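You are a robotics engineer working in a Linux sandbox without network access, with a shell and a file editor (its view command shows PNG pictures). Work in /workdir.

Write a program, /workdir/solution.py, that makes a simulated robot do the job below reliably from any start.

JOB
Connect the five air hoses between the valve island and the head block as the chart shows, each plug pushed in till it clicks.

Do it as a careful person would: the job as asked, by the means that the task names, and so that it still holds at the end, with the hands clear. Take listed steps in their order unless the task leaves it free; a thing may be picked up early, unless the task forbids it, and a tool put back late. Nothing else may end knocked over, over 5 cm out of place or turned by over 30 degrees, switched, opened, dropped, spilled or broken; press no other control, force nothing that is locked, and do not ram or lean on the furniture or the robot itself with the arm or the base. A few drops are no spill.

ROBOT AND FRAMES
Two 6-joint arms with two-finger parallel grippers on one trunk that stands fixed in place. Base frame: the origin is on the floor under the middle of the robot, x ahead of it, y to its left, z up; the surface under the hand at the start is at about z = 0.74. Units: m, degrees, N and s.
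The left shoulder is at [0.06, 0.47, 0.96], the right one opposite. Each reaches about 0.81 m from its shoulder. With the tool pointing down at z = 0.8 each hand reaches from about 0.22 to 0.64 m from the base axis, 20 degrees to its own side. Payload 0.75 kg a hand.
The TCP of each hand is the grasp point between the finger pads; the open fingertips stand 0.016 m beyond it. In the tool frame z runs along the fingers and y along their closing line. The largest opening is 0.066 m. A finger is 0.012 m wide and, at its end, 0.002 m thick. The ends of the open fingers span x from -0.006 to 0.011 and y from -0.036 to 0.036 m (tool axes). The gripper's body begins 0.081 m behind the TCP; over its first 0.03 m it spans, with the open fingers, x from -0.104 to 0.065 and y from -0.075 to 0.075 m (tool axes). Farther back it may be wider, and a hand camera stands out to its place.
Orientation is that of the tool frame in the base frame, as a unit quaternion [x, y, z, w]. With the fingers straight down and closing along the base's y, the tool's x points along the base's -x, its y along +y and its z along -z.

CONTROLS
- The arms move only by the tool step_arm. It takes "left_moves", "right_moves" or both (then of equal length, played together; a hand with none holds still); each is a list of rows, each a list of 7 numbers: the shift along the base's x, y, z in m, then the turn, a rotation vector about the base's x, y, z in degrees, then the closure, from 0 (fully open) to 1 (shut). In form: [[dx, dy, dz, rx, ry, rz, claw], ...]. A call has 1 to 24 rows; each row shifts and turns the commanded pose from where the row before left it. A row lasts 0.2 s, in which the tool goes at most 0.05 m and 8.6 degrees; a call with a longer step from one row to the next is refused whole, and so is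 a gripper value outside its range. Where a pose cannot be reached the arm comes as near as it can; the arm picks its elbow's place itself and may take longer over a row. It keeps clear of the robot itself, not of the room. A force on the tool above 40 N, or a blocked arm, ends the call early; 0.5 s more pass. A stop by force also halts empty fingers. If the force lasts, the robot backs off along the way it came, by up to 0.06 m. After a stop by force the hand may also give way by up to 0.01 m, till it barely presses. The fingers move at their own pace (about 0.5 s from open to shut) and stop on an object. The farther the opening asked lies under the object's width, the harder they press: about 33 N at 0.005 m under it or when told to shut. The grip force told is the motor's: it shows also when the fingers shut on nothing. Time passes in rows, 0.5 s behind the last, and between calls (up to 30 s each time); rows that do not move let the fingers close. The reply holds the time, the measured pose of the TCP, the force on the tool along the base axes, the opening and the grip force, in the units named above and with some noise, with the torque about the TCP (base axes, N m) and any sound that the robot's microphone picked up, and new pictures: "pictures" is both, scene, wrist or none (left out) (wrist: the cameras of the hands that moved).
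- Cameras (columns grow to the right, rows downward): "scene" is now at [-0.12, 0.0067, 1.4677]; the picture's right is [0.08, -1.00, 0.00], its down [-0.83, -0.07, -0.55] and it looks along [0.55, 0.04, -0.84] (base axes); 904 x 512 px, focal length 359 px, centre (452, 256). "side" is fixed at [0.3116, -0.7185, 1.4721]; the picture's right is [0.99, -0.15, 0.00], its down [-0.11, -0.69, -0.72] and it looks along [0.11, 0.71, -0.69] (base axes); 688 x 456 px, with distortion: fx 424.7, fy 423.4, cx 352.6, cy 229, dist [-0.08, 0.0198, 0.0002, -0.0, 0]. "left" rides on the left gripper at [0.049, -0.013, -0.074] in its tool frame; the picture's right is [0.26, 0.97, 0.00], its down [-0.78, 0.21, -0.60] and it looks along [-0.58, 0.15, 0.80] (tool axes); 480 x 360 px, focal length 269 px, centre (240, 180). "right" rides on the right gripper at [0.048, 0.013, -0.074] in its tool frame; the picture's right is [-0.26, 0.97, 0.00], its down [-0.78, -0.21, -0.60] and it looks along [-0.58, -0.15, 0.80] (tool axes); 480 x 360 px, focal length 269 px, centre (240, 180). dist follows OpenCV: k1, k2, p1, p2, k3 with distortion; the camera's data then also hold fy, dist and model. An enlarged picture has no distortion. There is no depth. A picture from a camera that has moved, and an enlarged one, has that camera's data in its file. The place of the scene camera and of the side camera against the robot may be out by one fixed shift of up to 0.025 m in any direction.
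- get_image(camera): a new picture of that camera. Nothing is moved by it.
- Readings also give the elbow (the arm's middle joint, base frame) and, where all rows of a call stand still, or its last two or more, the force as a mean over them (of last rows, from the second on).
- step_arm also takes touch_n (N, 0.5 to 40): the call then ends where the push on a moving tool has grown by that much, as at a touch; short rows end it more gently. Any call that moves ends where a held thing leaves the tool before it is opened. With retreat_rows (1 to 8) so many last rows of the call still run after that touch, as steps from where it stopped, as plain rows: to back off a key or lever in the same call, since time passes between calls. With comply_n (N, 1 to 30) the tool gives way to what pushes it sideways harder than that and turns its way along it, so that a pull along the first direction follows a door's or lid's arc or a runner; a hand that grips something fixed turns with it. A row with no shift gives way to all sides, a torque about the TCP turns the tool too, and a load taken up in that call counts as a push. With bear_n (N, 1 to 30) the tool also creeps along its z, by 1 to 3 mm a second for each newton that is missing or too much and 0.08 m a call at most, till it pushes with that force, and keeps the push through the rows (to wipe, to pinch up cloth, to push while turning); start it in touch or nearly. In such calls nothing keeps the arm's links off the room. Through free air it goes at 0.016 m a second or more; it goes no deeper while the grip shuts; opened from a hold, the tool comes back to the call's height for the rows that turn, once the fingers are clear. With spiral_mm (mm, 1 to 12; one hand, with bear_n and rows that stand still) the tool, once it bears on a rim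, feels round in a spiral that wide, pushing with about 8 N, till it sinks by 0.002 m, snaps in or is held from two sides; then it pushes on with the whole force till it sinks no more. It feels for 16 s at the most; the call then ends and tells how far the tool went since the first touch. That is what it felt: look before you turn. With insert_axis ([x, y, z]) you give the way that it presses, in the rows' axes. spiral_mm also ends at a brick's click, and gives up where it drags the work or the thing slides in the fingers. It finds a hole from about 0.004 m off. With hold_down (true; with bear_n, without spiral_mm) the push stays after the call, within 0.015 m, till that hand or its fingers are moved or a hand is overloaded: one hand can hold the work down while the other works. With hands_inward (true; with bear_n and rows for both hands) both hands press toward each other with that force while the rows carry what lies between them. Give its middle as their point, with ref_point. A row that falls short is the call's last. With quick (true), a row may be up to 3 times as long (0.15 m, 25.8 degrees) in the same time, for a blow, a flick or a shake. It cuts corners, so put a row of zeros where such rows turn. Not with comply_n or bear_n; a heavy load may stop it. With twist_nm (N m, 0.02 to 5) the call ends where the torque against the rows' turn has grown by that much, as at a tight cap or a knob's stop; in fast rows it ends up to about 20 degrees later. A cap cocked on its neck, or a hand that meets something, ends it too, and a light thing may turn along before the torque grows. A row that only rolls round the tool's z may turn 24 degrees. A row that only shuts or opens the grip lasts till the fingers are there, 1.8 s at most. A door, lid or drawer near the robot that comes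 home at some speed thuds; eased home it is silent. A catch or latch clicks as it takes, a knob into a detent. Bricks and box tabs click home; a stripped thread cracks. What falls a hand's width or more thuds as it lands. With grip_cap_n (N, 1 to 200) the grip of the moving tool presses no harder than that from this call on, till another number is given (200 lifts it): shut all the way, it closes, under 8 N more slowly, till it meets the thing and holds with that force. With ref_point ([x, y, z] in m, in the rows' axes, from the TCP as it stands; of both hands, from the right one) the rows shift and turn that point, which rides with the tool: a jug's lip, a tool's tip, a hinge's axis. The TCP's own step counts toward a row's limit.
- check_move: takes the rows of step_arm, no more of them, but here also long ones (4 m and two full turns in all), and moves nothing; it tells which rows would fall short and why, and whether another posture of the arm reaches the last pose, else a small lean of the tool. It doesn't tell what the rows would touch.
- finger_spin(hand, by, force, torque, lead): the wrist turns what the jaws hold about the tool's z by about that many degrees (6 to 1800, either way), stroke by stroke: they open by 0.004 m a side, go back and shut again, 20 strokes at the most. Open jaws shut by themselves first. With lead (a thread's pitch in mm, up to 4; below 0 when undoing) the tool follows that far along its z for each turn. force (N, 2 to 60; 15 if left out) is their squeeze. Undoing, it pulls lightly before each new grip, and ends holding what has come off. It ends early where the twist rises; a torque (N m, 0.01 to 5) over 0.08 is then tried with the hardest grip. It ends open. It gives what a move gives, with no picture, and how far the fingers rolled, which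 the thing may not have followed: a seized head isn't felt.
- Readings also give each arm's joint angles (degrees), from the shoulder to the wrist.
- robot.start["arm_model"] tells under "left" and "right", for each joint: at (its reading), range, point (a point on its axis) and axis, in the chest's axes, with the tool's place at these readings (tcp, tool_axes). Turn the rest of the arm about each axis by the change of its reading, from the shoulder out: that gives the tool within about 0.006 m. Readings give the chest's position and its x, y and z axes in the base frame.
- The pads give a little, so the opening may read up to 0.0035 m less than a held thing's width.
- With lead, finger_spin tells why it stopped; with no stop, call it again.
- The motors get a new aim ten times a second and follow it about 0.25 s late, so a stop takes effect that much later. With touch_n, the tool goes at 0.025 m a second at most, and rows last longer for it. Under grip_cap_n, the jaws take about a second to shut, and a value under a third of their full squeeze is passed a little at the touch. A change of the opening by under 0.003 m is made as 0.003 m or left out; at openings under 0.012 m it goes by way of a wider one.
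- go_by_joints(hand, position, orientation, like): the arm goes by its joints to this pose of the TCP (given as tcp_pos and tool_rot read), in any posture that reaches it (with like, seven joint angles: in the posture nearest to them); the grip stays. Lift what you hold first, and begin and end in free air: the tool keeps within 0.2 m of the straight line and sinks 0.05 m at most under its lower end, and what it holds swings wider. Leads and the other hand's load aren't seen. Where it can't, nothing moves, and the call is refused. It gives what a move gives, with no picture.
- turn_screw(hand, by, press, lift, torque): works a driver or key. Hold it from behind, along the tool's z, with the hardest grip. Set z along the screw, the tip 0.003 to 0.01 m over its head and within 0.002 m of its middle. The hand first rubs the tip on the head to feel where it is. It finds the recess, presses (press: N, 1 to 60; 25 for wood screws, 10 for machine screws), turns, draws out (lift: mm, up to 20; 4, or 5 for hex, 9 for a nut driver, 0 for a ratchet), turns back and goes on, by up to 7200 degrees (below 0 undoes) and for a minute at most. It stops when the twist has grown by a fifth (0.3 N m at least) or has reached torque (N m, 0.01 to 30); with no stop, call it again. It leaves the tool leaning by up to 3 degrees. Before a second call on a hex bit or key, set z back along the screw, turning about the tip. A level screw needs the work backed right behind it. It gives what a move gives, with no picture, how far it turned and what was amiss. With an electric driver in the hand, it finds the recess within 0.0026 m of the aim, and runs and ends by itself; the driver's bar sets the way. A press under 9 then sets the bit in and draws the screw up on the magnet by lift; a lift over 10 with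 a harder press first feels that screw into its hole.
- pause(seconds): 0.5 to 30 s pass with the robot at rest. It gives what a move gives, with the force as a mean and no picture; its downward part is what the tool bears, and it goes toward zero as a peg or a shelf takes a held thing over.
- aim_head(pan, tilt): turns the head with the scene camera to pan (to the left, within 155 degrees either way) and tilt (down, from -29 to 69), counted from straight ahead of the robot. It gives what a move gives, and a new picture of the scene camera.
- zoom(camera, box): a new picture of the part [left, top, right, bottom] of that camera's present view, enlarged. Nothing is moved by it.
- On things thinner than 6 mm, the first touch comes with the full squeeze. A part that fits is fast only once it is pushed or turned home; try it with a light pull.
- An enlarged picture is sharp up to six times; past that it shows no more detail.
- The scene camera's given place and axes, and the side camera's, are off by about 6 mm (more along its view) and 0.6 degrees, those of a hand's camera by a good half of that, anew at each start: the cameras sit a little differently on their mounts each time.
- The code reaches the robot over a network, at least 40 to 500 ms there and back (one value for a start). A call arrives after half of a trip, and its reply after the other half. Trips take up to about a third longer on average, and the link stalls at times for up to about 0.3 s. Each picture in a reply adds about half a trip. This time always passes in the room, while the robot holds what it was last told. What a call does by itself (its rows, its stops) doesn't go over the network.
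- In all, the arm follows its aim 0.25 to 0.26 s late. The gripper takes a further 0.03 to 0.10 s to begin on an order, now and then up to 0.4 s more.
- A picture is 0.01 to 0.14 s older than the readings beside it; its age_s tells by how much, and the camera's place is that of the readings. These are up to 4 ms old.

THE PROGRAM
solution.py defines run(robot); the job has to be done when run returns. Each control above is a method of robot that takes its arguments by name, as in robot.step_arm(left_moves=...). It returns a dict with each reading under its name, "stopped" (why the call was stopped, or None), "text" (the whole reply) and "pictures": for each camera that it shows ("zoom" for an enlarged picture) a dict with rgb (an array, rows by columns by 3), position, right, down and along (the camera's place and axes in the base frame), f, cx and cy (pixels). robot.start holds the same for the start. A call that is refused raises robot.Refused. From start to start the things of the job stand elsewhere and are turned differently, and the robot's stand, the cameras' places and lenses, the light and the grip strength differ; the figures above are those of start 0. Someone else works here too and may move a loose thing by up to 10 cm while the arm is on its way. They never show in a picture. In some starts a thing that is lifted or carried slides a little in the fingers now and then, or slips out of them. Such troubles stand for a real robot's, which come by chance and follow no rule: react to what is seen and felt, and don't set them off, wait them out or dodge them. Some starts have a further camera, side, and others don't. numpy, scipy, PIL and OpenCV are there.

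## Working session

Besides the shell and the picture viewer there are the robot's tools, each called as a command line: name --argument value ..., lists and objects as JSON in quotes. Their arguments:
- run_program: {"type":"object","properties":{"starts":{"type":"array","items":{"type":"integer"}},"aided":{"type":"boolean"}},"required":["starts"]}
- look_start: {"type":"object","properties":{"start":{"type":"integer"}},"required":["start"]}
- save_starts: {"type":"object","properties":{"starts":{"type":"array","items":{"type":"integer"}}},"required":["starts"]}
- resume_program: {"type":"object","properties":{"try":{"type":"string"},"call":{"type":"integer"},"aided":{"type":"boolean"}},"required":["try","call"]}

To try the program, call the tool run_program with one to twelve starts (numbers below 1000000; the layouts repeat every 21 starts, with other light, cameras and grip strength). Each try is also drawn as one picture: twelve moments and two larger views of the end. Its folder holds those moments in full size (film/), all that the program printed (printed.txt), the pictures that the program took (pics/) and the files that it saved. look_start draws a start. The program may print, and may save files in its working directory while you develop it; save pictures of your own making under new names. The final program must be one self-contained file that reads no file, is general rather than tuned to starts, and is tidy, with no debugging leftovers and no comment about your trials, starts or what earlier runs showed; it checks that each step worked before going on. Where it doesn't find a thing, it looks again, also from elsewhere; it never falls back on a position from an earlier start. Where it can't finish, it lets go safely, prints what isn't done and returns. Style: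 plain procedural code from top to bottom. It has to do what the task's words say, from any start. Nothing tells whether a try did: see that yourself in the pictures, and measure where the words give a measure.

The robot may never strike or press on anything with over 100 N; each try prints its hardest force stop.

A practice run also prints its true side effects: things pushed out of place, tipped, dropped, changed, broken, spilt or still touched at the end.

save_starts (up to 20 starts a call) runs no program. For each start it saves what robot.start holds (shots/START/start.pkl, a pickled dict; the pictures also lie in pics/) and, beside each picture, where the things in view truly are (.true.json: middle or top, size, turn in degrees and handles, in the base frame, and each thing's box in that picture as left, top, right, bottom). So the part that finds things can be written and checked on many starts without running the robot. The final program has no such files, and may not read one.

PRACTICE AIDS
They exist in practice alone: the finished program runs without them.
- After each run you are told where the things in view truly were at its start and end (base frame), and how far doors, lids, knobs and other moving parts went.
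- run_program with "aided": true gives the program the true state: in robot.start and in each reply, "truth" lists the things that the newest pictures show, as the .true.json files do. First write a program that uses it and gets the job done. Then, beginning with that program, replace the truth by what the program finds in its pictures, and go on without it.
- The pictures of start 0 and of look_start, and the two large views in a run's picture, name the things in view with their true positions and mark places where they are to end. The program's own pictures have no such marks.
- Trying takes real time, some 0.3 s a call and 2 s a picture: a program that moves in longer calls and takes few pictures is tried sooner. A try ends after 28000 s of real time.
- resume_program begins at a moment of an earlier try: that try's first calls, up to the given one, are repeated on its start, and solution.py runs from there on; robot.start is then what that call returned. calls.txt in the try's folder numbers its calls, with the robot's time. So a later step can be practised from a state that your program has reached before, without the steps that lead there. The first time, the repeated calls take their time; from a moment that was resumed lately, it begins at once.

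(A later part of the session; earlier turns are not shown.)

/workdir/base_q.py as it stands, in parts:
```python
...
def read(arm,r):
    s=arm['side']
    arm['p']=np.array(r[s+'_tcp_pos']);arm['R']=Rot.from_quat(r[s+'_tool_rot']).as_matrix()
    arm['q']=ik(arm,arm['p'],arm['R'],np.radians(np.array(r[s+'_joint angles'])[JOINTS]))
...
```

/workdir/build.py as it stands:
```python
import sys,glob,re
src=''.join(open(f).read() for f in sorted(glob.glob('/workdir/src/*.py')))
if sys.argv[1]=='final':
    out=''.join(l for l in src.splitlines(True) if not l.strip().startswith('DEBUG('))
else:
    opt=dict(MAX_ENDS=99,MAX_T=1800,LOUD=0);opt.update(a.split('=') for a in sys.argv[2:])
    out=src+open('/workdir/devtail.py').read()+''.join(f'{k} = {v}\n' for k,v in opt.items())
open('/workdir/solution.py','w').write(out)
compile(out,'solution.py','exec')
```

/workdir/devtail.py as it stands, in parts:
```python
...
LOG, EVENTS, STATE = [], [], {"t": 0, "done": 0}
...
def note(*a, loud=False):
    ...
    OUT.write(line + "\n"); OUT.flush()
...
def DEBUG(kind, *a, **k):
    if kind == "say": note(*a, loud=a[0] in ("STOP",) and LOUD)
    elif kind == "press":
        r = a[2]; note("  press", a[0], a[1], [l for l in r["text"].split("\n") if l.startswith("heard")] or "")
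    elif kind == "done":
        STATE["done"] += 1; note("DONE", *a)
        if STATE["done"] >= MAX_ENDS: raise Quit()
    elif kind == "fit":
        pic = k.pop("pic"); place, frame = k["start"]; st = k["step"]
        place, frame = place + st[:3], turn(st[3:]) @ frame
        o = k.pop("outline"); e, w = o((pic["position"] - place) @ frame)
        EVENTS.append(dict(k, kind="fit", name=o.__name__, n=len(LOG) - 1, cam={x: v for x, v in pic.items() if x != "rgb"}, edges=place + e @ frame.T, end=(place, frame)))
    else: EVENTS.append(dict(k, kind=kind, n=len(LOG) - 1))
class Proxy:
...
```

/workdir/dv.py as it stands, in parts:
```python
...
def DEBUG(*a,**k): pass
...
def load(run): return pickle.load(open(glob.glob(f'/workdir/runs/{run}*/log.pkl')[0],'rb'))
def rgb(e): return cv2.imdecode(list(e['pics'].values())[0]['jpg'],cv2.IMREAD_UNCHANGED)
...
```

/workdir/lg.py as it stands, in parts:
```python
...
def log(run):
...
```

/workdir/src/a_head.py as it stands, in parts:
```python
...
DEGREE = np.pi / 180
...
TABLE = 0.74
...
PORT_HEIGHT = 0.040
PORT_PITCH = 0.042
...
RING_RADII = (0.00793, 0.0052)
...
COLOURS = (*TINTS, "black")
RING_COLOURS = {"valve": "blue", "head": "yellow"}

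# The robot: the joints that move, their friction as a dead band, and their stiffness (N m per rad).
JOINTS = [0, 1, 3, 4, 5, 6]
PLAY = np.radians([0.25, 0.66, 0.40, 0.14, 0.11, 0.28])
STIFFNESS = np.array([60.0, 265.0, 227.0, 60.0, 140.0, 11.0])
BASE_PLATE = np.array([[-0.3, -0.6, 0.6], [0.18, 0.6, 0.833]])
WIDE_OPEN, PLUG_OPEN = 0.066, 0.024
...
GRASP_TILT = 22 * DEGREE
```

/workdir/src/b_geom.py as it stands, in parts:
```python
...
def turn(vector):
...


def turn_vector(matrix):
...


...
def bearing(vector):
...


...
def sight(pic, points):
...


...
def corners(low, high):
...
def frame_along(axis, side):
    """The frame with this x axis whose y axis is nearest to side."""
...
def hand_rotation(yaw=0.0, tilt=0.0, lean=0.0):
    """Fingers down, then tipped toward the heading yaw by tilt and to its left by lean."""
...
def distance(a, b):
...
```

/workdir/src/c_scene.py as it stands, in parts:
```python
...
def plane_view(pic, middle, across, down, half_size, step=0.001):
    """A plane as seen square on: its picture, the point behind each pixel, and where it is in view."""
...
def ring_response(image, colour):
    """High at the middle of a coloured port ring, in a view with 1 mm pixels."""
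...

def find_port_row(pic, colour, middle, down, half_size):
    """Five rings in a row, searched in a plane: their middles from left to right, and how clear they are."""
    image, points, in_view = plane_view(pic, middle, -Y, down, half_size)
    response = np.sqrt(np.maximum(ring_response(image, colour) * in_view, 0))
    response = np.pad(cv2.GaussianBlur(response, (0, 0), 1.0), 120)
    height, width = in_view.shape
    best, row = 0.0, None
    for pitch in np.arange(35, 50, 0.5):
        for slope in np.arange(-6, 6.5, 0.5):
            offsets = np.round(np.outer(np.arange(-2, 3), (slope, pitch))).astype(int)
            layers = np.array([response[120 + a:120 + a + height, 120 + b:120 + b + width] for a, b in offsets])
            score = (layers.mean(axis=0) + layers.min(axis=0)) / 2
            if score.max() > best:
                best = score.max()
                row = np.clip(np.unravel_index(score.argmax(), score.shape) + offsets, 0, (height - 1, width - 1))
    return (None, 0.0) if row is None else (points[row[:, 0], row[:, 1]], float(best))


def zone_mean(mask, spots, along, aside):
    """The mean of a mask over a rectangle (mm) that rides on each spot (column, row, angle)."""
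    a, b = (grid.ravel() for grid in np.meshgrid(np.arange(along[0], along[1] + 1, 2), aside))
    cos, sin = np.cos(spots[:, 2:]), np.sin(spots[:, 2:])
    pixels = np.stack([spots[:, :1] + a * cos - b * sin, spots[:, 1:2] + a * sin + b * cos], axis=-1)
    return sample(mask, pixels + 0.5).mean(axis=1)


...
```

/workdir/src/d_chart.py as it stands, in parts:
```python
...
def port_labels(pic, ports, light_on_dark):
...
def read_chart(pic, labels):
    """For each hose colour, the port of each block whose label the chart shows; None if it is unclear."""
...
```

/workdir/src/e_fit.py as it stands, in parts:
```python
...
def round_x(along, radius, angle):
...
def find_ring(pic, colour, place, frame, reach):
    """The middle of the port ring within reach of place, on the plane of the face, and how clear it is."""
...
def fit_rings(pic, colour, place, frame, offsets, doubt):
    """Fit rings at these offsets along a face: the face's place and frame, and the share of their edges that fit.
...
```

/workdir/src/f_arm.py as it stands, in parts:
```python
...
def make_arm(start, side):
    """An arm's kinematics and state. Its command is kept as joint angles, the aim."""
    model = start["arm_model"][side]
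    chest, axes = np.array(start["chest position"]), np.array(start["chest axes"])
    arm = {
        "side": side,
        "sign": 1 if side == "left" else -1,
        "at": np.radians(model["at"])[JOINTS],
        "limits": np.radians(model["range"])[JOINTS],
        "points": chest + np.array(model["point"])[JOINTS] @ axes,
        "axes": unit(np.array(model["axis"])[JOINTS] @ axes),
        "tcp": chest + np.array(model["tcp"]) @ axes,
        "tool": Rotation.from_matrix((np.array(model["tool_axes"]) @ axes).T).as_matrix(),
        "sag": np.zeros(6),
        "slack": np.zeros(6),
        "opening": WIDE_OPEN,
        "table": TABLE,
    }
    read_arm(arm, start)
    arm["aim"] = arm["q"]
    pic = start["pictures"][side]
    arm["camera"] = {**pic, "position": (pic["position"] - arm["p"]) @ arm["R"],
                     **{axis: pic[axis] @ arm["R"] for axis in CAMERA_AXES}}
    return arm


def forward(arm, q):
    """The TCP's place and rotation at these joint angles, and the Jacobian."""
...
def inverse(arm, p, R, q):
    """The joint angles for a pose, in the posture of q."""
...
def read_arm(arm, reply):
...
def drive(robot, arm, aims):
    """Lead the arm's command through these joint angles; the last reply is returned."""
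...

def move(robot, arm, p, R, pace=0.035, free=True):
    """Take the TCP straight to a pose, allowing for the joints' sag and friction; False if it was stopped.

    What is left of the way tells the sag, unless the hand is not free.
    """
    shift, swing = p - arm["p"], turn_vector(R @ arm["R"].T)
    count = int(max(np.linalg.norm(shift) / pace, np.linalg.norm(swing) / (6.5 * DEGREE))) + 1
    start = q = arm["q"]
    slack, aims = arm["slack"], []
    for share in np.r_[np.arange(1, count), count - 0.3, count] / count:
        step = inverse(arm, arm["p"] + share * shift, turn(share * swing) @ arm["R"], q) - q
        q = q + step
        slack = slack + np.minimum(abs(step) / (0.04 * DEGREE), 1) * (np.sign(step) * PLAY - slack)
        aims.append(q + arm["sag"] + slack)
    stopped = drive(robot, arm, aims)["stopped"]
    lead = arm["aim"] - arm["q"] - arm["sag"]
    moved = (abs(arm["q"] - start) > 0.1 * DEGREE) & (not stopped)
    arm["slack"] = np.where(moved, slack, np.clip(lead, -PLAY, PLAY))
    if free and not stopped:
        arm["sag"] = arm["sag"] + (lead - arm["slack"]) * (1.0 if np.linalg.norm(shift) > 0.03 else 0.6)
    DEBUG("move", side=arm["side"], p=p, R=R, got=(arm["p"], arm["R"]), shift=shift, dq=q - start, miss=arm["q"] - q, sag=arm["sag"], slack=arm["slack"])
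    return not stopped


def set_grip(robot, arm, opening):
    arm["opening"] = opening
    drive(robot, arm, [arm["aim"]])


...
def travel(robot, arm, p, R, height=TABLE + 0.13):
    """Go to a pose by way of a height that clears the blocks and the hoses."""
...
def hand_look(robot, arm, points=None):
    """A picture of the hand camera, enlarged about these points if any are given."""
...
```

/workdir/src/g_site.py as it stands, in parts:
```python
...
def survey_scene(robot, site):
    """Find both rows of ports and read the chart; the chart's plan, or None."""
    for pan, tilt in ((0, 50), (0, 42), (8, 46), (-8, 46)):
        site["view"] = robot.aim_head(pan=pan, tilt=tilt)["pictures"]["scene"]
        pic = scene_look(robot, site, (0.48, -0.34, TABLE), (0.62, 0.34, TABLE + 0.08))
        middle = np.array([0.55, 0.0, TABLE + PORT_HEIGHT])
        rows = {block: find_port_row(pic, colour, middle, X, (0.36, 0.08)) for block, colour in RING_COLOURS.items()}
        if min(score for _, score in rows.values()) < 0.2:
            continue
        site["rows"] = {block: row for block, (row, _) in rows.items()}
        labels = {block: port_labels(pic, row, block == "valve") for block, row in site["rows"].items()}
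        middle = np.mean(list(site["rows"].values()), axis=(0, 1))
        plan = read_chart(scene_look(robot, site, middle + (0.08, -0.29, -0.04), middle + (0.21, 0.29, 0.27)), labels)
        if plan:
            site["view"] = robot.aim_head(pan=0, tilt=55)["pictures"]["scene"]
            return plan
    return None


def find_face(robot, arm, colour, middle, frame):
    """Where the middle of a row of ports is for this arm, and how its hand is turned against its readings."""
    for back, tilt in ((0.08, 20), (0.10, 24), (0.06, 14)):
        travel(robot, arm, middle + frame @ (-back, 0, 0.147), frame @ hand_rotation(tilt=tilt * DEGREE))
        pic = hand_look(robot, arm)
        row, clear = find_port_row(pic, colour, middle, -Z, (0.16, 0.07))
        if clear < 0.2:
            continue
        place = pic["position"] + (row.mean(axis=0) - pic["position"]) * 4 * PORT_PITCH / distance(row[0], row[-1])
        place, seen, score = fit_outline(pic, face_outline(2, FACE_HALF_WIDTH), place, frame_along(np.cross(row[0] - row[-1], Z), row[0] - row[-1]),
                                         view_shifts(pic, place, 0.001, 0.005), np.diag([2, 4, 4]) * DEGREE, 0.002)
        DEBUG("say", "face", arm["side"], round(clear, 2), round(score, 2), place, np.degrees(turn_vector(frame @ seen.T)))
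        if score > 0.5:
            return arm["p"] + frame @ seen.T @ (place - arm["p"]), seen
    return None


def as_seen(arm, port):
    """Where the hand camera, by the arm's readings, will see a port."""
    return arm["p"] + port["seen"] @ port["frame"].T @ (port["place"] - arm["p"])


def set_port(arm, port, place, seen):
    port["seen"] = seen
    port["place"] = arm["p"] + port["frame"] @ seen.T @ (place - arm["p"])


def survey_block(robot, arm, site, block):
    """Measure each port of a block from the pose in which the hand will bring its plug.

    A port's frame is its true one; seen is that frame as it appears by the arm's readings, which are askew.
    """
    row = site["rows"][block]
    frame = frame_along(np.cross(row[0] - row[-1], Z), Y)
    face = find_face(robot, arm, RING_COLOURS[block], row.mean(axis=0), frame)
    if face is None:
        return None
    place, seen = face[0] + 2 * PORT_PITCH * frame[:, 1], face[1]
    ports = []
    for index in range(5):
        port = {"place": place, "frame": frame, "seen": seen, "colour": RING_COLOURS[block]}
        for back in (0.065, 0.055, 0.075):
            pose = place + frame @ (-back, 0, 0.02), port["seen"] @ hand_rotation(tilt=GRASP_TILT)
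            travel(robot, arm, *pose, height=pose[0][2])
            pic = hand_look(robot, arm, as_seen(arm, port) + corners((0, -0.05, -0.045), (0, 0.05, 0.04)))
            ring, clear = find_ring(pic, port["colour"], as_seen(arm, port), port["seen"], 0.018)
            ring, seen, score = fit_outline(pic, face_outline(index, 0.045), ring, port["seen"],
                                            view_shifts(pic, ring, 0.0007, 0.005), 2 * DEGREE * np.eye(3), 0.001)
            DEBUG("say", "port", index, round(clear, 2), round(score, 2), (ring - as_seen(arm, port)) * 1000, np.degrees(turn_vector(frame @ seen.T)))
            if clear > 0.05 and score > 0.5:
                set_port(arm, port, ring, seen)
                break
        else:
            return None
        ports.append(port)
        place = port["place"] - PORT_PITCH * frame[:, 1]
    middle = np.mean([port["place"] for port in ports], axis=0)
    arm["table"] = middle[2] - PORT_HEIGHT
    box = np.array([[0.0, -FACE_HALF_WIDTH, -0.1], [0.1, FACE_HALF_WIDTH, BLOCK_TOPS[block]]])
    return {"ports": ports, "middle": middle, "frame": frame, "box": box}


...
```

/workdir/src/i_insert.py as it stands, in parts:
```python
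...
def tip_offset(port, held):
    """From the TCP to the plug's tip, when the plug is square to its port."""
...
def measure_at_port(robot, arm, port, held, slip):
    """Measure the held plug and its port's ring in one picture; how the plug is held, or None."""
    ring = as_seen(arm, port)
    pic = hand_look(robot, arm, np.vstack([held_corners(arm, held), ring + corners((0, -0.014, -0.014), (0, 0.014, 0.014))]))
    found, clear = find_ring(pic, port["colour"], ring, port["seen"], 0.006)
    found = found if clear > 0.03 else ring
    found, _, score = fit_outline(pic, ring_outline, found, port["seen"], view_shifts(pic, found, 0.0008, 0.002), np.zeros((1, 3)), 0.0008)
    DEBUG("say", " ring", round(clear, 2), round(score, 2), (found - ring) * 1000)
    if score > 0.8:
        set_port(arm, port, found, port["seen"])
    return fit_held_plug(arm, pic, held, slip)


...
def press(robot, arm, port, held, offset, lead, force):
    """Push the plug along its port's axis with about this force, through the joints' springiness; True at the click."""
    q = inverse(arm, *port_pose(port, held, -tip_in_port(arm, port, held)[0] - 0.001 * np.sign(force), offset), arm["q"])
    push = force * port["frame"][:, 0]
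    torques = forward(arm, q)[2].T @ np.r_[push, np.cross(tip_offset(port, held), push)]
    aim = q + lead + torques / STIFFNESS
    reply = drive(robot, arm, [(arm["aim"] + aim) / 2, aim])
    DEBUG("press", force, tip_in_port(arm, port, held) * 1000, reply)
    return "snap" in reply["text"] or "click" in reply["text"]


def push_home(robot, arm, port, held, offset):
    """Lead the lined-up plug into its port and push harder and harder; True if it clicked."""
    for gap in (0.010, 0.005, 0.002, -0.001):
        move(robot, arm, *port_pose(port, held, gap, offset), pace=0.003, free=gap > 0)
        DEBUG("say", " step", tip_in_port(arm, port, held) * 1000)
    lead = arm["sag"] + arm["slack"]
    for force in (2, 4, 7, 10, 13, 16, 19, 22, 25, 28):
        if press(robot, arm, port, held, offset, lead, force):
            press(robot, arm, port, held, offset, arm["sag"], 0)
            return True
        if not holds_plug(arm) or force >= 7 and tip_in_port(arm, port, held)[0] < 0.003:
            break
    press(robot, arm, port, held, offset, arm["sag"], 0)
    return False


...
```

View /workdir/view/a.png

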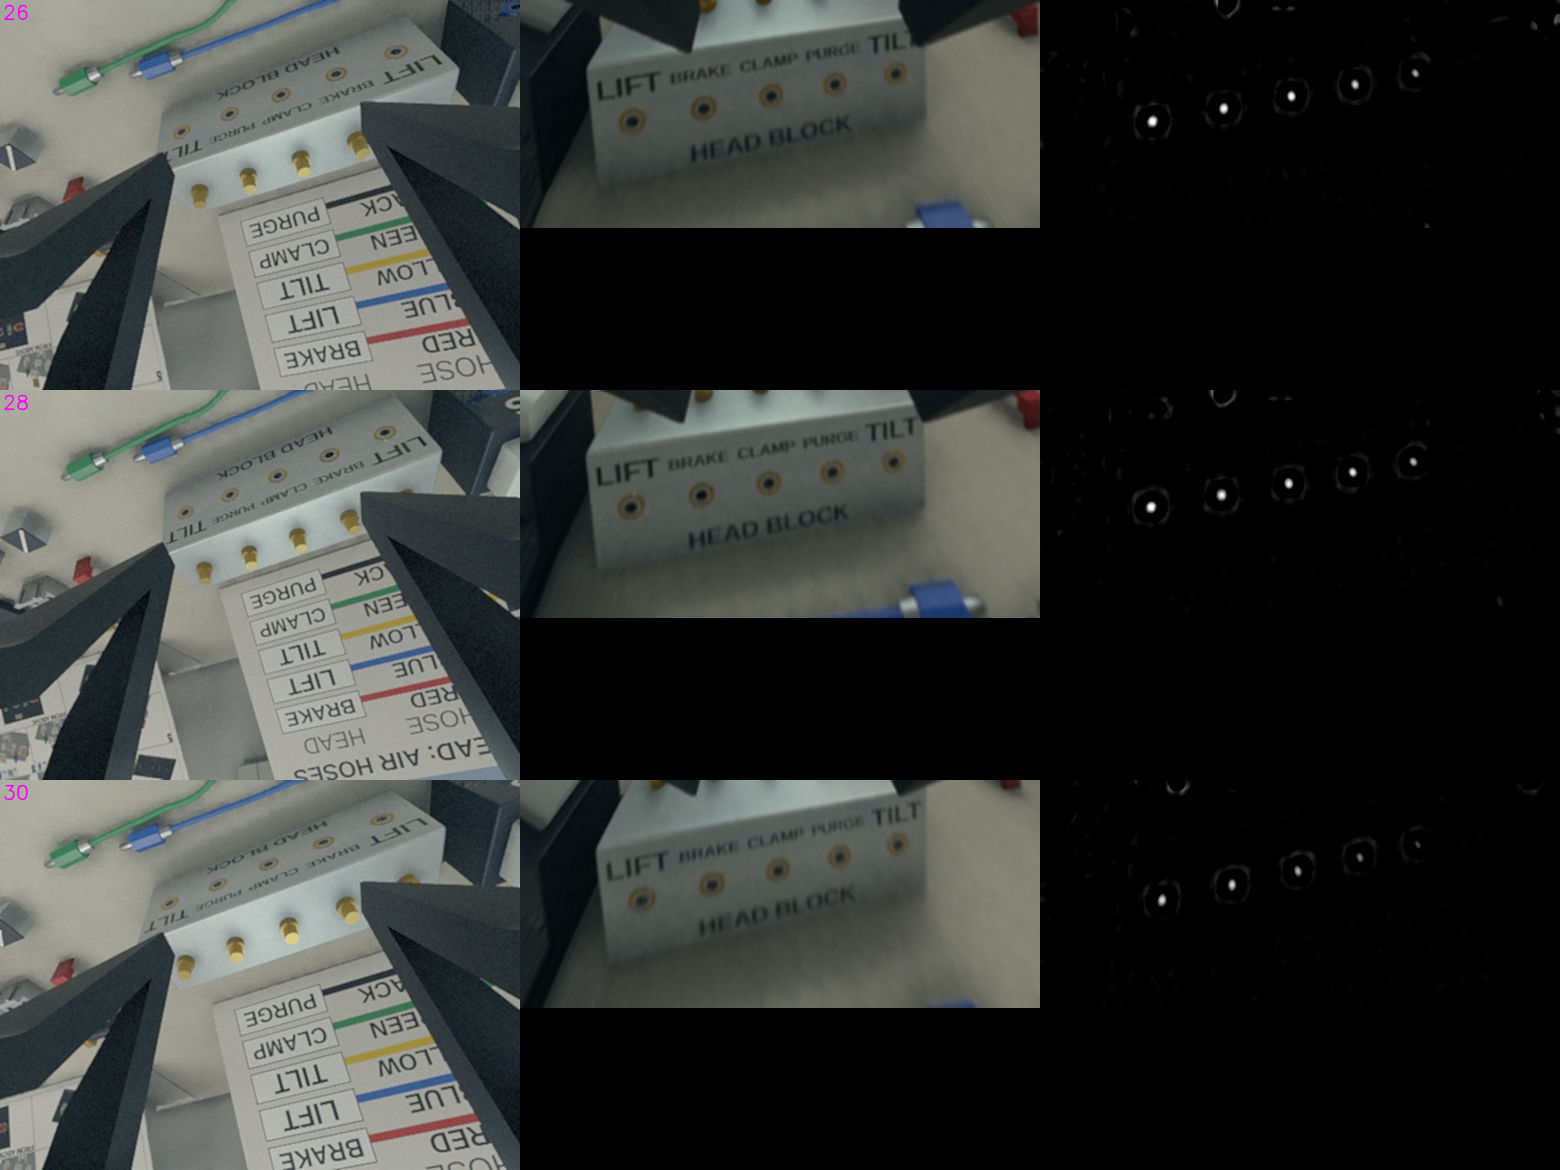

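```bash
cd /workdir; python3 - <<'E'
s=open('src/c_scene.py').read()
a=s.index('def find_port_row');b=s.index('def zone_mean')
s=s[:a]+'''def find_port_row(pic, colour, middle, down, half_size):
    """Five rings in a row, searched in a plane: their middles from left to right, and how clear the faintest is."""
    image, points, in_view = plane_view(pic, middle, -Y, down, half_size)
    response = cv2.GaussianBlur(ring_response(image, colour) * in_view, (0, 0), 0.8)
    tops = np.argwhere(response == cv2.dilate(response, np.ones((21, 21))))
    tops = tops[np.argsort(-response[tuple(tops.T)])[:16]]
    places, strengths = points[tuple(tops.T)], response[tuple(tops.T)]
    best, row = 0.0, None
    for left, right in itertools.permutations(places, 2):
        if abs(left[1] - right[1] - 4 * PORT_PITCH) < PORT_PITCH and abs((left - right) @ down) < 0.06:
            misses = np.linalg.norm(np.linspace(left, right, 5)[:, None] - places, axis=-1)
            nearest = misses.argmin(axis=1)
            if misses.min(axis=1).max() < 0.008 and strengths[nearest].min() > best:
                best, row = strengths[nearest].min(), places[nearest]
    return row, float(best)


'''+s[b:]
open('src/c_scene.py','w').write(s)

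s=open('src/f_arm.py').read()
a=s.index('def move(');b=s.index('def set_grip')
s=s[:a]+'''def move(robot, arm, p, R, pace=0.035, free=True):
    """Take the TCP straight to a pose, allowing for the joints' sag and friction; False if it was stopped.

    By how much it misses the pose tells the sag, unless the hand is not free.
    """
    q, aims = arm["aim"] - arm["sag"] - arm["slack"], []
    first_p, first_R, _ = forward(arm, q)
    shift, swing = p - first_p, turn_vector(R @ first_R.T)
    count = int(max(np.linalg.norm(shift) / pace, np.linalg.norm(swing) / (6.5 * DEGREE))) + 1
    for share in np.r_[np.arange(1, count), count - 0.3, count] / count:
        step = inverse(arm, first_p + share * shift, turn(share * swing) @ first_R, q) - q
        q = q + step
        arm["slack"] = arm["slack"] + np.minimum(abs(step) / (0.04 * DEGREE), 1) * (np.sign(step) * PLAY - arm["slack"])
        aims.append(q + arm["sag"] + arm["slack"])
    if drive(robot, arm, aims)["stopped"]:
        return False
    DEBUG("move", side=arm["side"], p=p, R=R, got=(arm["p"], arm["R"]), shift=shift, dq=step, miss=arm["q"] - q, sag=arm["sag"], slack=arm["slack"], free=free)
    if free:
        gains = np.repeat((1.0, 1.0) if np.linalg.norm(shift) > 0.03 else (0.6, 0.3), 3)
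        jacobian = forward(arm, q)[2]
        arm["sag"] = arm["sag"] + np.linalg.solve(jacobian, gains * (jacobian @ (q - arm["q"])))
    return True


'''+s[b:]
s=s.replace('''            arm["aim"] = arm["q"]
            return reply''','''            arm["aim"], arm["slack"] = arm["q"], np.zeros(6)
            return reply''')
open('src/f_arm.py','w').write(s)

s=open('src/g_site.py').read()
s=s.replace("for _, score in rows.values()) < 0.2","for _, score in rows.values()) < FAINTEST_RING")
a=s.index('def find_face');b=s.index('def as_seen')
s=s[:a]+'''def row_in_space(pic, row):
    """The middle and the frame of a row of ports, from the lines of sight to them and their pitch."""
    rays = sight(pic, row)
    across = np.eye(3) - rays[:, :, None] * rays[:, None, :]
    system = np.concatenate([across, np.arange(2, -3, -1)[:, None, None] * across], axis=2).reshape(-1, 6)
    middle, step = np.linalg.svd(system)[2][-1].reshape(2, 3)
    scale = PORT_PITCH / np.linalg.norm(step) * np.sign(middle @ rays[2])
    return pic["position"] + scale * middle, frame_along(np.cross(scale * step, Z), scale * step)


def find_face(robot, arm, colour, middle, frame):
    """Where the middle of a row of ports is for this arm, and how the face's frame appears by its readings."""
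    for back, tilt in ((0.10, 30), (0.10, 24), (0.08, 30), (0.13, 30)):
        travel(robot, arm, middle + frame @ (-back, 0, 0.125), frame @ hand_rotation(-0.15 * arm["sign"], tilt * DEGREE))
        pic = hand_look(robot, arm, middle + corners((0, -0.14, -0.06), (0, 0.14, 0.06)))
        row, clear = find_port_row(pic, colour, middle, -Z, (0.16, 0.08))
        if clear < FAINTEST_RING:
            continue
        place, seen, share = fit_rings(pic, colour, *row_in_space(pic, row), PORT_PITCH * np.arange(-2, 3), 5 * DEGREE)
        DEBUG("say", "face", arm["side"], round(clear, 2), round(share, 2), place, np.degrees(turn_vector(frame @ seen.T)))
        if share > 0.3:
            return arm["p"] + frame @ seen.T @ (place - arm["p"]), seen
    return None


'''+s[b:]
a=s.index('def set_port');b=s.index('def survey_block')
s=s[:a]+'''def measure_port(arm, pic, port, reach, doubt):
    """Correct a port's place and seen frame by its ring in a hand picture; False if the ring isn't clear."""
    expected = as_seen(arm, port)
    ring, clear = find_ring(pic, port["colour"], expected, port["seen"], reach)
    ring, seen, share = fit_rings(pic, port["colour"], ring, port["seen"], [0.0], doubt)
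    DEBUG("say", " ring", round(clear, 2), round(share, 2), (ring - expected) * 1000, np.degrees(turn_vector(port["frame"] @ seen.T)))
    if share < 0.5:
        return False
    port["seen"] = seen
    port["place"] = arm["p"] + port["frame"] @ seen.T @ (ring - arm["p"])
    return True


'''+s[b:]
a=s.index('        for back in (0.065');b=s.index('        else:\n            return None\n        ports.append')
s=s[:a]+'''        for back in (0.06, 0.052, 0.07):
            move(robot, arm, place + frame @ (-back, 0, 0.015), seen @ hand_rotation(tilt=GRASP_TILT))
            pic = hand_look(robot, arm, as_seen(arm, port) + corners((0, -0.028, -0.028), (0, 0.028, 0.028)))
            if measure_port(arm, pic, port, 0.019, 3 * DEGREE):
                break
'''+s[b:]
s=s.replace('''        place = port["place"] - PORT_PITCH * frame[:, 1]''','''        place, seen = port["place"] - PORT_PITCH * frame[:, 1], port["seen"]''')
open('src/g_site.py','w').write(s)

s=open('src/i_insert.py').read()
a=s.index('    found, clear = find_ring');b=s.index('    return fit_held_plug')
s=s[:a]+'''    measure_port(arm, pic, port, 0.008, 0.3 * DEGREE)
'''+s[b:]
s=s.replace("(0.010, 0.005, 0.002, -0.001)","(0.011, 0.007, 0.004, 0.0015, -0.001, -0.004)").replace("free=gap > 0)","free=gap > 0.001)")
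open('src/i_insert.py','w').write(s)
s=open('src/a_head.py').read()
s=s.replace('''"head": "yellow"}\n''','''"head": "yellow"}\nFAINTEST_RING = 0.03\n''')
open('src/a_head.py','w').write(s)
s=open('devtail.py').read()
s=s.replace('''    else: EVENTS.append(dict(k, kind=kind''','''    elif kind == "rings":
        pic = k.pop("pic"); place, frame = k["start"]; st = k["step"]
        place, frame = place + st[:3], turn(st[3:6]) @ frame
        c = [round_x(0., r, np.linspace(0, 2 * np.pi, 25)) + o * Y for r in RING_RADII for o in k["offsets"]]
        e = np.concatenate([np.stack([x[:-1], x[1:]], 1)[::2] for x in c])
        EVENTS.append(dict(k, kind="fit", name="rings", n=len(LOG) - 1, cam={x: v for x, v in pic.items() if x != "rgb"}, edges=place + e @ frame.T, end=(place, frame)))
    else: EVENTS.append(dict(k, kind=kind''')
s=s.replace('note("  press", a[0], a[1], ','note("  press", a[0], a[1], r["left_wrist_force"] if r["left_gripper_width"] < .02 else r["right_wrist_force"], ')
open('devtail.py','w').write(s)
E
cat > t5.py <<'E'
from dv import *
from lg import log
for run,ns in (('011_start33',(12,26,28,30)),('011_start0',(12,26)),('011_start34',(12,26))):
  L,E=load(run)
  for n in ns:
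        pic=dict(list(L[n]['pics'].values())[0]);pic['rgb']=rgb(L[n]);col='blue' if n==12 else 'yellow'
        row,sc=find_port_row(pic,col,np.array([.53,.09 if n==12 else -.15,.78]),-Z,(.16,.08))
        p,f=row_in_space(pic,row);p2,f2,s=fit_rings(pic,col,p,f,PORT_PITCH*np.arange(-2,3),5*DEGREE)
        print(run,n,round(sc,3),p,np.degrees(turn_vector(f)),p2,np.degrees(turn_vector(f2)),s)
for s in (21,23,24,25,26,27,28,29,30,31,32):
    L=log(f'006_start{s}');pic=L[4]['pics']['zoom'];lab={};o=[]
    for b,col in RING_COLOURS.items():
        P,sc=find_port_row(pic,col,np.array([.55,0,TABLE+PORT_HEIGHT]),X,(.36,.08));o+=[round(sc,2),round(np.degrees(bearing(P[0]-P[-1])),1),round(distance(P[0],P[-1])*250,1)]
        lab[b]=port_labels(pic,P,b=='valve')
    pl=read_chart(L[5]['pics']['zoom'],lab)
    print(s,o,pl and [p['valve']*10+p['head'] for c,p in pl.items()])
L,E=load('011_start0')
for e in L[70:82]: print(e['n'],e.get('right_wrist_force'))
E
OMP_NUM_THREADS=1 python3 t5.py
```

```text
011_start33 12 0.249 [0.532 0.088 0.777] [-1.052 -0.009  0.949] [0.532 0.088 0.777] [-1.169 -0.269  0.621] 0.565
011_start33 26 0.09 [ 0.534 -0.145  0.785] [-3.02  -0.155  5.877] [ 0.534 -0.145  0.786] [-3.925 -4.221  5.182] 0.3725
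011_start33 28 0.105 [ 0.535 -0.143  0.787] [-3.006 -0.157  5.979] [ 0.535 -0.143  0.787] [-3.369 -4.149  5.543] 0.4925
011_start33 30 0.034 [ 0.536 -0.149  0.784] [-3.596 -0.153  4.879] [ 0.536 -0.149  0.785] [-3.114 -1.622  5.098] 0.285
011_start0 12 0.322 [0.532 0.092 0.783] [ 0.966 -0.003 -0.36 ] [0.532 0.092 0.783] [ 1.333 -2.029 -0.083] 0.63
011_start0 26 0.161 [ 0.523 -0.154  0.785] [-0.223 -0.003  1.63 ] [ 0.523 -0.154  0.785] [-0.389  0.13   1.602] 0.4825
011_start34 12 0.171 [0.52  0.101 0.771] [-2.43  -0.103  4.832] [0.52  0.101 0.771] [-3.083  3.656  4.549] 0.635
011_start34 26 0.111 [ 0.508 -0.161  0.773] [ 0.111 -0.001 -1.368] [ 0.508 -0.161  0.773] [ 0.682  3.453 -0.842] 0.56
21 [0.27, np.float64(90.3), 43.0, 0.23, np.float64(90.3), 43.3] [1, 10, 24, 32, 43]
23 [0.33, np.float64(90.3), 42.8, 0.25, np.float64(90.3), 43.0] [1, 10, 24, 32, 43]
24 [0.34, np.float64(89.3), 42.5, 0.24, np.float64(89.3), 42.5] [1, 10, 24, 32, 43]
25 [0.32, np.float64(89.7), 42.5, 0.24, np.float64(90.0), 42.8] [1, 10, 24, 32, 43]
26 [0.28, np.float64(90.0), 43.0, 0.24, np.float64(90.3), 42.8] [1, 10, 24, 32, 43]
27 [0.27, np.float64(89.7), 43.3, 0.22, np.float64(89.7), 43.3] [1, 10, 24, 32, 43]
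28 [0.32, np.float64(90.3), 41.8, 0.18, np.float64(90.3), 42.0] [1, 10, 24, 32, 43]
29 [0.3, np.float64(90.0), 41.8, 0.2, np.float64(89.7), 41.8] [1, 10, 24, 32, 43]
30 [0.22, np.float64(90.3), 42.5, 0.25, np.float64(90.0), 42.8] [1, 10, 24, 32, 43]
31 [0.29, np.float64(89.3), 43.0, 0.22, np.float64(89.7), 42.5] [1, 10, 24, 32, 43]
32 [0.3, np.float64(90.0), 42.8, 0.18, np.float64(90.0), 42.8] [1, 10, 24, 32, 43]
70 [-5.8, -5.6, 2.9]
71 [-4.8, -7.3, 2.2]
72 [-13.0, -8.5, 3.1]
73 [-20.3, -10.6, 5.0]
74 [-22.9, -9.2, 4.2]
75 [-23.0, -5.3, 2.8]
76 [-23.4, -3.9, 2.0]
77 [-3.4, -3.5, 0.2]
78 [-2.5, -2.1, 0.1]
79 [1.4, 2.0, -1.1]
80 [-1.3, -2.5, -0.5]
81 [-2.7, -0.9, -1.9]
```

```bash
cd /workdir; cat > a4.py <<'E'
from dv import *
np.set_printoptions(precision=2,suppress=True,linewidth=220,formatter={'float':lambda x:'%7.2f'%x})
for run,lo,hi,side in (('011_start0',70,142,'right'),):
    L,E=load(run)
    st=dict(L[0]);st['pictures']=L[0]['pics'];arm=make_arm(st,side)
    p,R=arm['p'].copy(),arm['R'].copy();co=qo=arm['q']
    for e in L[1:hi+1]:
        rows=e['call'][1].get(side+'_moves')
        if not rows: continue
        for r in rows: p=p+r[:3];R=turn(np.radians(r[3:6]))@R
        pp,qq,RR=arm['p'],arm['q'],arm['R']
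        read_arm(arm,e)
        c=inverse(arm,p,R,arm['q'])
        if e['n']>=lo and distance(p,pp)>.045: print(e['n'],'off',(p-pp)*1000,round(distance(p,pp)*1000),'rot',np.degrees(turn_vector(R@RR.T)),'dq',np.degrees(c-qq),(e['stopped'] or '')[:60])
        if e['stopped']: p,R=arm['p'].copy(),arm['R'].copy()
E
python3 a4.py;  python3 build.py dev MAX_ENDS=2 MAX_T=260
```

```text
74 off [  41.26  -23.21   12.42] 49 rot [   0.43   -2.38   -3.45] dq [  -4.02    1.02   -3.84   -1.22    0.87   -0.50] 
75 off [  50.46  -32.62   15.30] 62 rot [   0.44   -2.80   -4.41] dq [  -5.19    0.85   -3.94   -1.55    0.81   -0.54] 
76 off [  59.48  -42.04   17.98] 75 rot [   0.36   -3.22   -5.51] dq [  -6.31    0.81   -4.25   -1.90    0.98   -0.47] 
77 off [  68.30  -51.68   20.58] 88 rot [   0.34   -3.64   -6.46] dq [  -7.47    0.70   -4.41   -2.23    0.93   -0.50] stopped in row 3 (right hand): the arm was blocked; the comm
78 off [  76.91  -61.40   23.25] 101 rot [   0.50   -4.32   -7.23] dq [  -8.63    0.39   -4.07   -2.97    0.32   -0.16] stopped in row 5 (right hand): the force on the tool passed 
79 off [  85.28  -72.66   26.09] 115 rot [   0.78   -4.98   -7.72] dq [  -9.94   -0.23   -3.14   -3.67   -0.86   -0.02] stopped in row 5 (right hand): the force on the tool passed 
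80 off [  93.50  -84.24   29.24] 129 rot [   0.73   -5.41   -8.31] dq [ -11.23   -0.69   -2.70   -4.03   -1.38   -0.33] stopped in row 5 (right hand): the arm was blocked; the comm
96 off [  43.24  -35.43    7.95] 56 rot [   0.14   -2.09   -3.61] dq [  -5.04    0.31   -1.55   -1.65   -0.53   -0.43] 
97 off [  52.24  -44.83   10.49] 70 rot [   0.00   -2.52   -4.49] dq [  -6.18    0.23   -1.77   -2.02   -0.49   -0.57] 
98 off [  61.02  -54.23   13.05] 83 rot [   0.14   -3.06   -5.52] dq [  -7.32    0.07   -1.78   -2.51   -0.74   -0.28] 
99 off [  69.62  -64.06   15.62] 96 rot [   0.09   -3.60   -6.36] dq [  -8.47   -0.10   -1.79   -3.04   -0.95   -0.23] stopped in row 3 (right hand): the arm was blocked; the comm
100 off [  78.00  -74.12   18.47] 109 rot [   0.27   -4.28   -7.24] dq [  -9.63   -0.46   -1.40   -3.74   -1.56    0.17] stopped in row 5 (right hand): the arm was blocked; the comm
101 off [  86.26  -84.71   21.26] 123 rot [  -0.01   -4.56   -8.15] dq [ -10.82   -0.53   -1.73   -3.93   -1.29   -0.19] stopped in row 5 (right hand): the arm was blocked; the comm
117 off [  43.92  -35.48    7.72] 57 rot [   0.15   -2.07   -3.71] dq [  -5.09    0.45   -1.82   -1.55   -0.42   -0.50] 
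118 off [  52.91  -44.81   10.67] 70 rot [   0.16   -2.50   -4.66] dq [  -6.25    0.30   -1.97   -1.87   -0.46   -0.55] 
119 off [  61.70  -54.44   13.23] 83 rot [   0.15   -3.04   -5.61] dq [  -7.39    0.15   -2.01   -2.40   -0.62   -0.38] stopped in row 3 (right hand): the arm was blocked; the comm
120 off [  70.24  -64.13   15.98] 96 rot [   0.20   -3.83   -6.41] dq [  -8.49   -0.15   -1.67   -3.31   -1.18    0.08] stopped in row 3 (right hand): the arm was blocked; the comm
121 off [  78.66  -74.06   18.76] 110 rot [   0.10   -4.26   -7.51] dq [  -9.62   -0.21   -1.99   -3.68   -1.01    0.16] stopped in row 5 (right hand): the arm was blocked; the comm
122 off [  86.86  -84.65   21.25] 123 rot [   0.28   -4.81   -8.39] dq [ -10.83   -0.52   -1.66   -4.18   -1.59    0.36] stopped in row 5 (right hand): the arm was blocked; the comm
138 off [  44.15  -36.23    7.84] 58 rot [   0.04   -2.05   -3.99] dq [  -5.10    0.50   -1.94   -1.59   -0.14   -0.33] 
139 off [  53.14  -45.64   10.39] 71 rot [   0.16   -2.63   -4.90] dq [  -6.25    0.28   -1.83   -2.14   -0.49   -0.11] 
140 off [  61.97  -55.19   12.97] 84 rot [   0.19   -3.06   -5.96] dq [  -7.40    0.19   -2.03   -2.49   -0.52   -0.01] stopped in row 3 (right hand): the arm was blocked; the comm
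141 off [  70.60  -64.97   15.73] 97 rot [   0.39   -3.61   -6.85] dq [  -8.60   -0.12   -1.78   -2.96   -1.02    0.17] stopped in row 3 (right hand): the arm was blocked; the comm
142 off [  79.01  -74.90   18.22] 110 rot [   0.22   -4.15   -7.72] dq [  -9.71   -0.20   -1.94   -3.52   -1.06    0.22] stopped in row 5 (right hand): the arm was blocked; the comm
```

```bash
cd /workdir; python3 - <<'E'
s=open('src/i_insert.py').read()
a=s.index('    push = force * port');b=s.index('    reply = drive(robot, arm, [(arm')
s=s[:a]+'''    for slant in np.arange(0, 0.8, 0.05):
        push = force * port["frame"] @ (X - slant * arm["sign"] * Y)
        torques = forward(arm, q)[2].T @ np.r_[push, np.cross(tip_offset(port, held), push)]
        aim = q + lead + torques / STIFFNESS
        if distance(forward(arm, aim)[0], arm["p"]) < LONGEST_LEAD:
            break
'''+s[b:]
open('src/i_insert.py','w').write(s)
s=open('src/a_head.py').read()
s=s.replace('''BASE_PLATE =''','''LONGEST_LEAD = 0.068\nBASE_PLATE =''')
open('src/a_head.py','w').write(s)
E
python3 build.py dev MAX_ENDS=3 MAX_T=300
```

```text
(no output)
```

run_program --starts '[0,33,34,35]' --aided true

```text
start 0: the program ran to its end; ended at 277 s after 160 calls; force stops 0; side effects: none; picture: runs/012_start0/film.png
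truly, at the start (base frame, m): red hose middle [0.395, -0.145, 0.743]; red plug middle [0.379, 0.11, 0.747], turned -4.0 degrees; red plug middle [0.428, -0.4, 0.747], turned 9.0 degrees; blue hose middle [0.485, 0.017, 0.743]; blue plug middle [0.542, 0.267, 0.747], turned -13.0 degrees; blue plug middle [0.43, -0.234, 0.747], turned -18.0 degrees; yellow hose middle [0.243, 0.028, 0.743]; yellow plug middle [0.246, 0.285, 0.747], turned -1.0 degrees; yellow plug middle [0.239, -0.228, 0.747], turned -1.0 degrees; green hose middle [0.431, -0.064, 0.743]; green plug middle [0.384, 0.189, 0.747], turned 8.0 degrees; green plug middle [0.488, -0.314, 0.747], turned 13.0 degrees; black hose middle [0.334, 0.021, 0.743]; black plug middle [0.372, 0.275, 0.747], turned -16.0 degrees; black plug middle [0.298, -0.233, 0.747], turned -9.0 degrees
truly, at the end (base frame, m): red hose middle [0.382, -0.147, 0.743]; red plug middle [0.347, 0.106, 0.747], turned 2.0 degrees; red plug middle [0.428, -0.4, 0.747], turned 9.0 degrees; blue hose middle [0.406, 0.019, 0.76]; blue plug middle [0.52, 0.134, 0.78], turned -90.0 degrees; blue plug middle [0.52, -0.068, 0.78], turned 90.0 degrees; yellow hose middle [0.243, 0.028, 0.743]; yellow plug middle [0.246, 0.285, 0.747], turned -1.0 degrees; yellow plug middle [0.239, -0.228, 0.747], turned -1.0 degrees; green hose middle [0.416, -0.071, 0.75]; green plug middle [0.52, 0.051, 0.78], turned -94.0 degrees; green plug middle [0.484, -0.291, 0.747], turned 20.0 degrees; black hose middle [0.333, 0.022, 0.743]; black plug middle [0.372, 0.275, 0.747], turned -15.0 degrees; black plug middle [0.298, -0.233, 0.747], turned -9.0 degrees; cube seat middle [0.505, -0.465, 0.753], turned -90.0 degrees
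quit
ends 3 t 276.6 real 443 cpu 25

start 33: the program ran to its end; ended at 299 s after 198 calls; force stops 0; side effects: none; picture: runs/012_start33/film.png
truly, at the start (base frame, m): red hose middle [0.374, -0.125, 0.744]; red plug middle [0.303, 0.119, 0.747], turned 26.0 degrees; red plug middle [0.41, -0.38, 0.747], turned 7.0 degrees; blue hose middle [0.502, 0.021, 0.743]; blue plug middle [0.518, 0.277, 0.747], turned -3.0 degrees; blue plug middle [0.489, -0.236, 0.747], turned -3.0 degrees; yellow hose middle [0.243, -0.1, 0.743]; yellow plug middle [0.264, 0.156, 0.747], turned -5.0 degrees; yellow plug middle [0.221, -0.356, 0.747], turned -5.0 degrees; green hose middle [0.474, -0.041, 0.743]; green plug middle [0.47, 0.216, 0.747], turned 1.0 degrees; green plug middle [0.478, -0.298, 0.747], turned 1.0 degrees; black hose middle [0.338, -0.024, 0.743]; black plug middle [0.357, 0.233, 0.747], turned -4.0 degrees; black plug middle [0.314, -0.279, 0.747], turned -5.0 degrees; splitter cube middle [0.505, -0.39, 0.752], turned -90.0 degrees
truly, at the end (base frame, m): red hose middle [0.355, -0.129, 0.744]; red plug middle [0.293, 0.119, 0.747], turned 7.0 degrees; red plug middle [0.41, -0.38, 0.747], turned 7.0 degrees; blue hose middle [0.394, 0.021, 0.758]; blue plug middle [0.52, 0.134, 0.78], turned -91.0 degrees; blue plug middle [0.52, -0.068, 0.78], turned 90.0 degrees; yellow hose middle [0.243, -0.1, 0.743]; yellow plug middle [0.264, 0.156, 0.747], turned -5.0 degrees; yellow plug middle [0.221, -0.356, 0.747], turned -5.0 degrees; green hose middle [0.461, -0.018, 0.753]; green plug middle [0.52, 0.05, 0.78], turned -93.0 degrees; green plug middle [0.466, -0.243, 0.747], turned 178.0 degrees; black hose middle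 [0.319, -0.027, 0.743]; black plug middle [0.354, 0.222, 0.747], turned -20.0 degrees; black plug middle [0.314, -0.282, 0.747], turned -6.0 degrees; hose chart middle [0.799, -0.076, 0.873], turned -90.0 degrees
quit
ends 3 t 298.6 real 501 cpu 31

start 34: the program ran to its end; ended at 251 s after 179 calls; force stops 0; side effects: none; picture: runs/012_start34/film.png
truly, at the start (base frame, m): red hose middle [0.342, -0.003, 0.743]; red plug middle [0.338, 0.253, 0.747], turned 1.0 degrees; red plug middle [0.343, -0.261, 0.747], turned 1.0 degrees; blue hose middle [0.501, -0.016, 0.743]; blue plug middle [0.531, 0.239, 0.747], turned -6.0 degrees; blue plug middle [0.474, -0.272, 0.747], turned -6.0 degrees; yellow hose middle [0.221, 0.023, 0.743]; yellow plug middle [0.221, 0.28, 0.747], turned 0.0 degrees; yellow plug middle [0.222, -0.234, 0.747], turned 0.0 degrees; green hose middle [0.445, -0.127, 0.743]; green plug middle [0.45, 0.13, 0.747], turned -1.0 degrees; green plug middle [0.439, -0.384, 0.747], turned -1.0 degrees; black hose middle [0.422, -0.022, 0.743]; black plug middle [0.43, 0.235, 0.747], turned -2.0 degrees; black plug middle [0.41, -0.279, 0.747], turned -2.0 degrees; splitter cube middle [0.505, -0.39, 0.752], turned -90.0 degrees
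truly, at the end (base frame, m): red hose middle [0.334, -0.004, 0.743]; red plug middle [0.338, 0.252, 0.747], turned -5.0 degrees; red plug middle [0.343, -0.261, 0.747], turned 1.0 degrees; blue hose middle [0.396, 0.014, 0.763]; blue plug middle [0.52, 0.134, 0.78], turned -90.0 degrees; blue plug middle [0.52, -0.068, 0.78], turned 89.0 degrees; yellow hose middle [0.221, 0.023, 0.743]; yellow plug middle [0.221, 0.28, 0.747], turned 0.0 degrees; yellow plug middle [0.222, -0.234, 0.747], turned 0.0 degrees; green hose middle [0.439, -0.09, 0.759]; green plug middle [0.437, 0.124, 0.748], turned 6.0 degrees; green plug middle [0.52, -0.152, 0.78], turned 89.0 degrees; black hose middle [0.422, -0.022, 0.743]; black plug middle [0.43, 0.235, 0.747], turned -2.0 degrees; black plug middle [0.411, -0.279, 0.747], turned -1.0 degrees; splitter cube middle [0.505, -0.39, 0.752], turned -90.0 degrees
quit
ends 3 t 251.1 real 420 cpu 30

start 35: the program ran to its end; ended at 301 s after 194 calls; force stops 0; side effects: ah green a is still touched; ah blue is still touched; picture: runs/012_start35/film.png
truly, at the start (base frame, m): red hose middle [0.354, -0.094, 0.746]; red plug middle [0.331, 0.161, 0.747], turned 0.0 degrees; red plug middle [0.402, -0.346, 0.747], turned -167.0 degrees; blue hose middle [0.484, 0.003, 0.743]; blue plug middle [0.495, 0.259, 0.747], turned -2.0 degrees; blue plug middle [0.476, -0.254, 0.747], turned -2.0 degrees; yellow hose middle [0.215, 0.012, 0.743]; yellow plug middle [0.215, 0.269, 0.747], turned 0.0 degrees; yellow plug middle [0.214, -0.245, 0.747], turned 0.0 degrees; green hose middle [0.429, -0.109, 0.743]; green plug middle [0.465, 0.145, 0.747], turned -9.0 degrees; green plug middle [0.363, -0.356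, 0.747], turned -22.0 degrees; black hose middle [0.354, -0.022, 0.743]; black plug middle [0.353, 0.235, 0.747], turned 2.0 degrees; black plug middle [0.362, -0.279, 0.747], turned 2.0 degrees
truly, at the end (base frame, m): red hose middle [0.351, -0.094, 0.746]; red plug middle [0.329, 0.16, 0.747], turned -6.0 degrees; red plug middle [0.402, -0.346, 0.747], turned -169.0 degrees; blue hose middle [0.403, 0.038, 0.757]; blue plug middle [0.483, 0.171, 0.748], turned -105.0 degrees; blue plug middle [0.52, -0.068, 0.78], turned 89.0 degrees; yellow hose middle [0.215, 0.012, 0.743]; yellow plug middle [0.215, 0.269, 0.747], turned 0.0 degrees; yellow plug middle [0.214, -0.245, 0.747], turned 0.0 degrees; green hose middle [0.419, -0.055, 0.744]; green plug middle [0.442, 0.2, 0.747], turned -174.0 degrees; green plug middle [0.376, -0.309, 0.747], turned -8.0 degrees; black hose middle [0.351, -0.022, 0.743]; black plug middle [0.354, 0.235, 0.747], turned -3.0 degrees; black plug middle [0.362, -0.279, 0.747], turned 3.0 degrees; cube seat middle [0.505, -0.465, 0.753], turned -90.0 degrees
quit
ends 2 t 300.6 real 524 cpu 32
```

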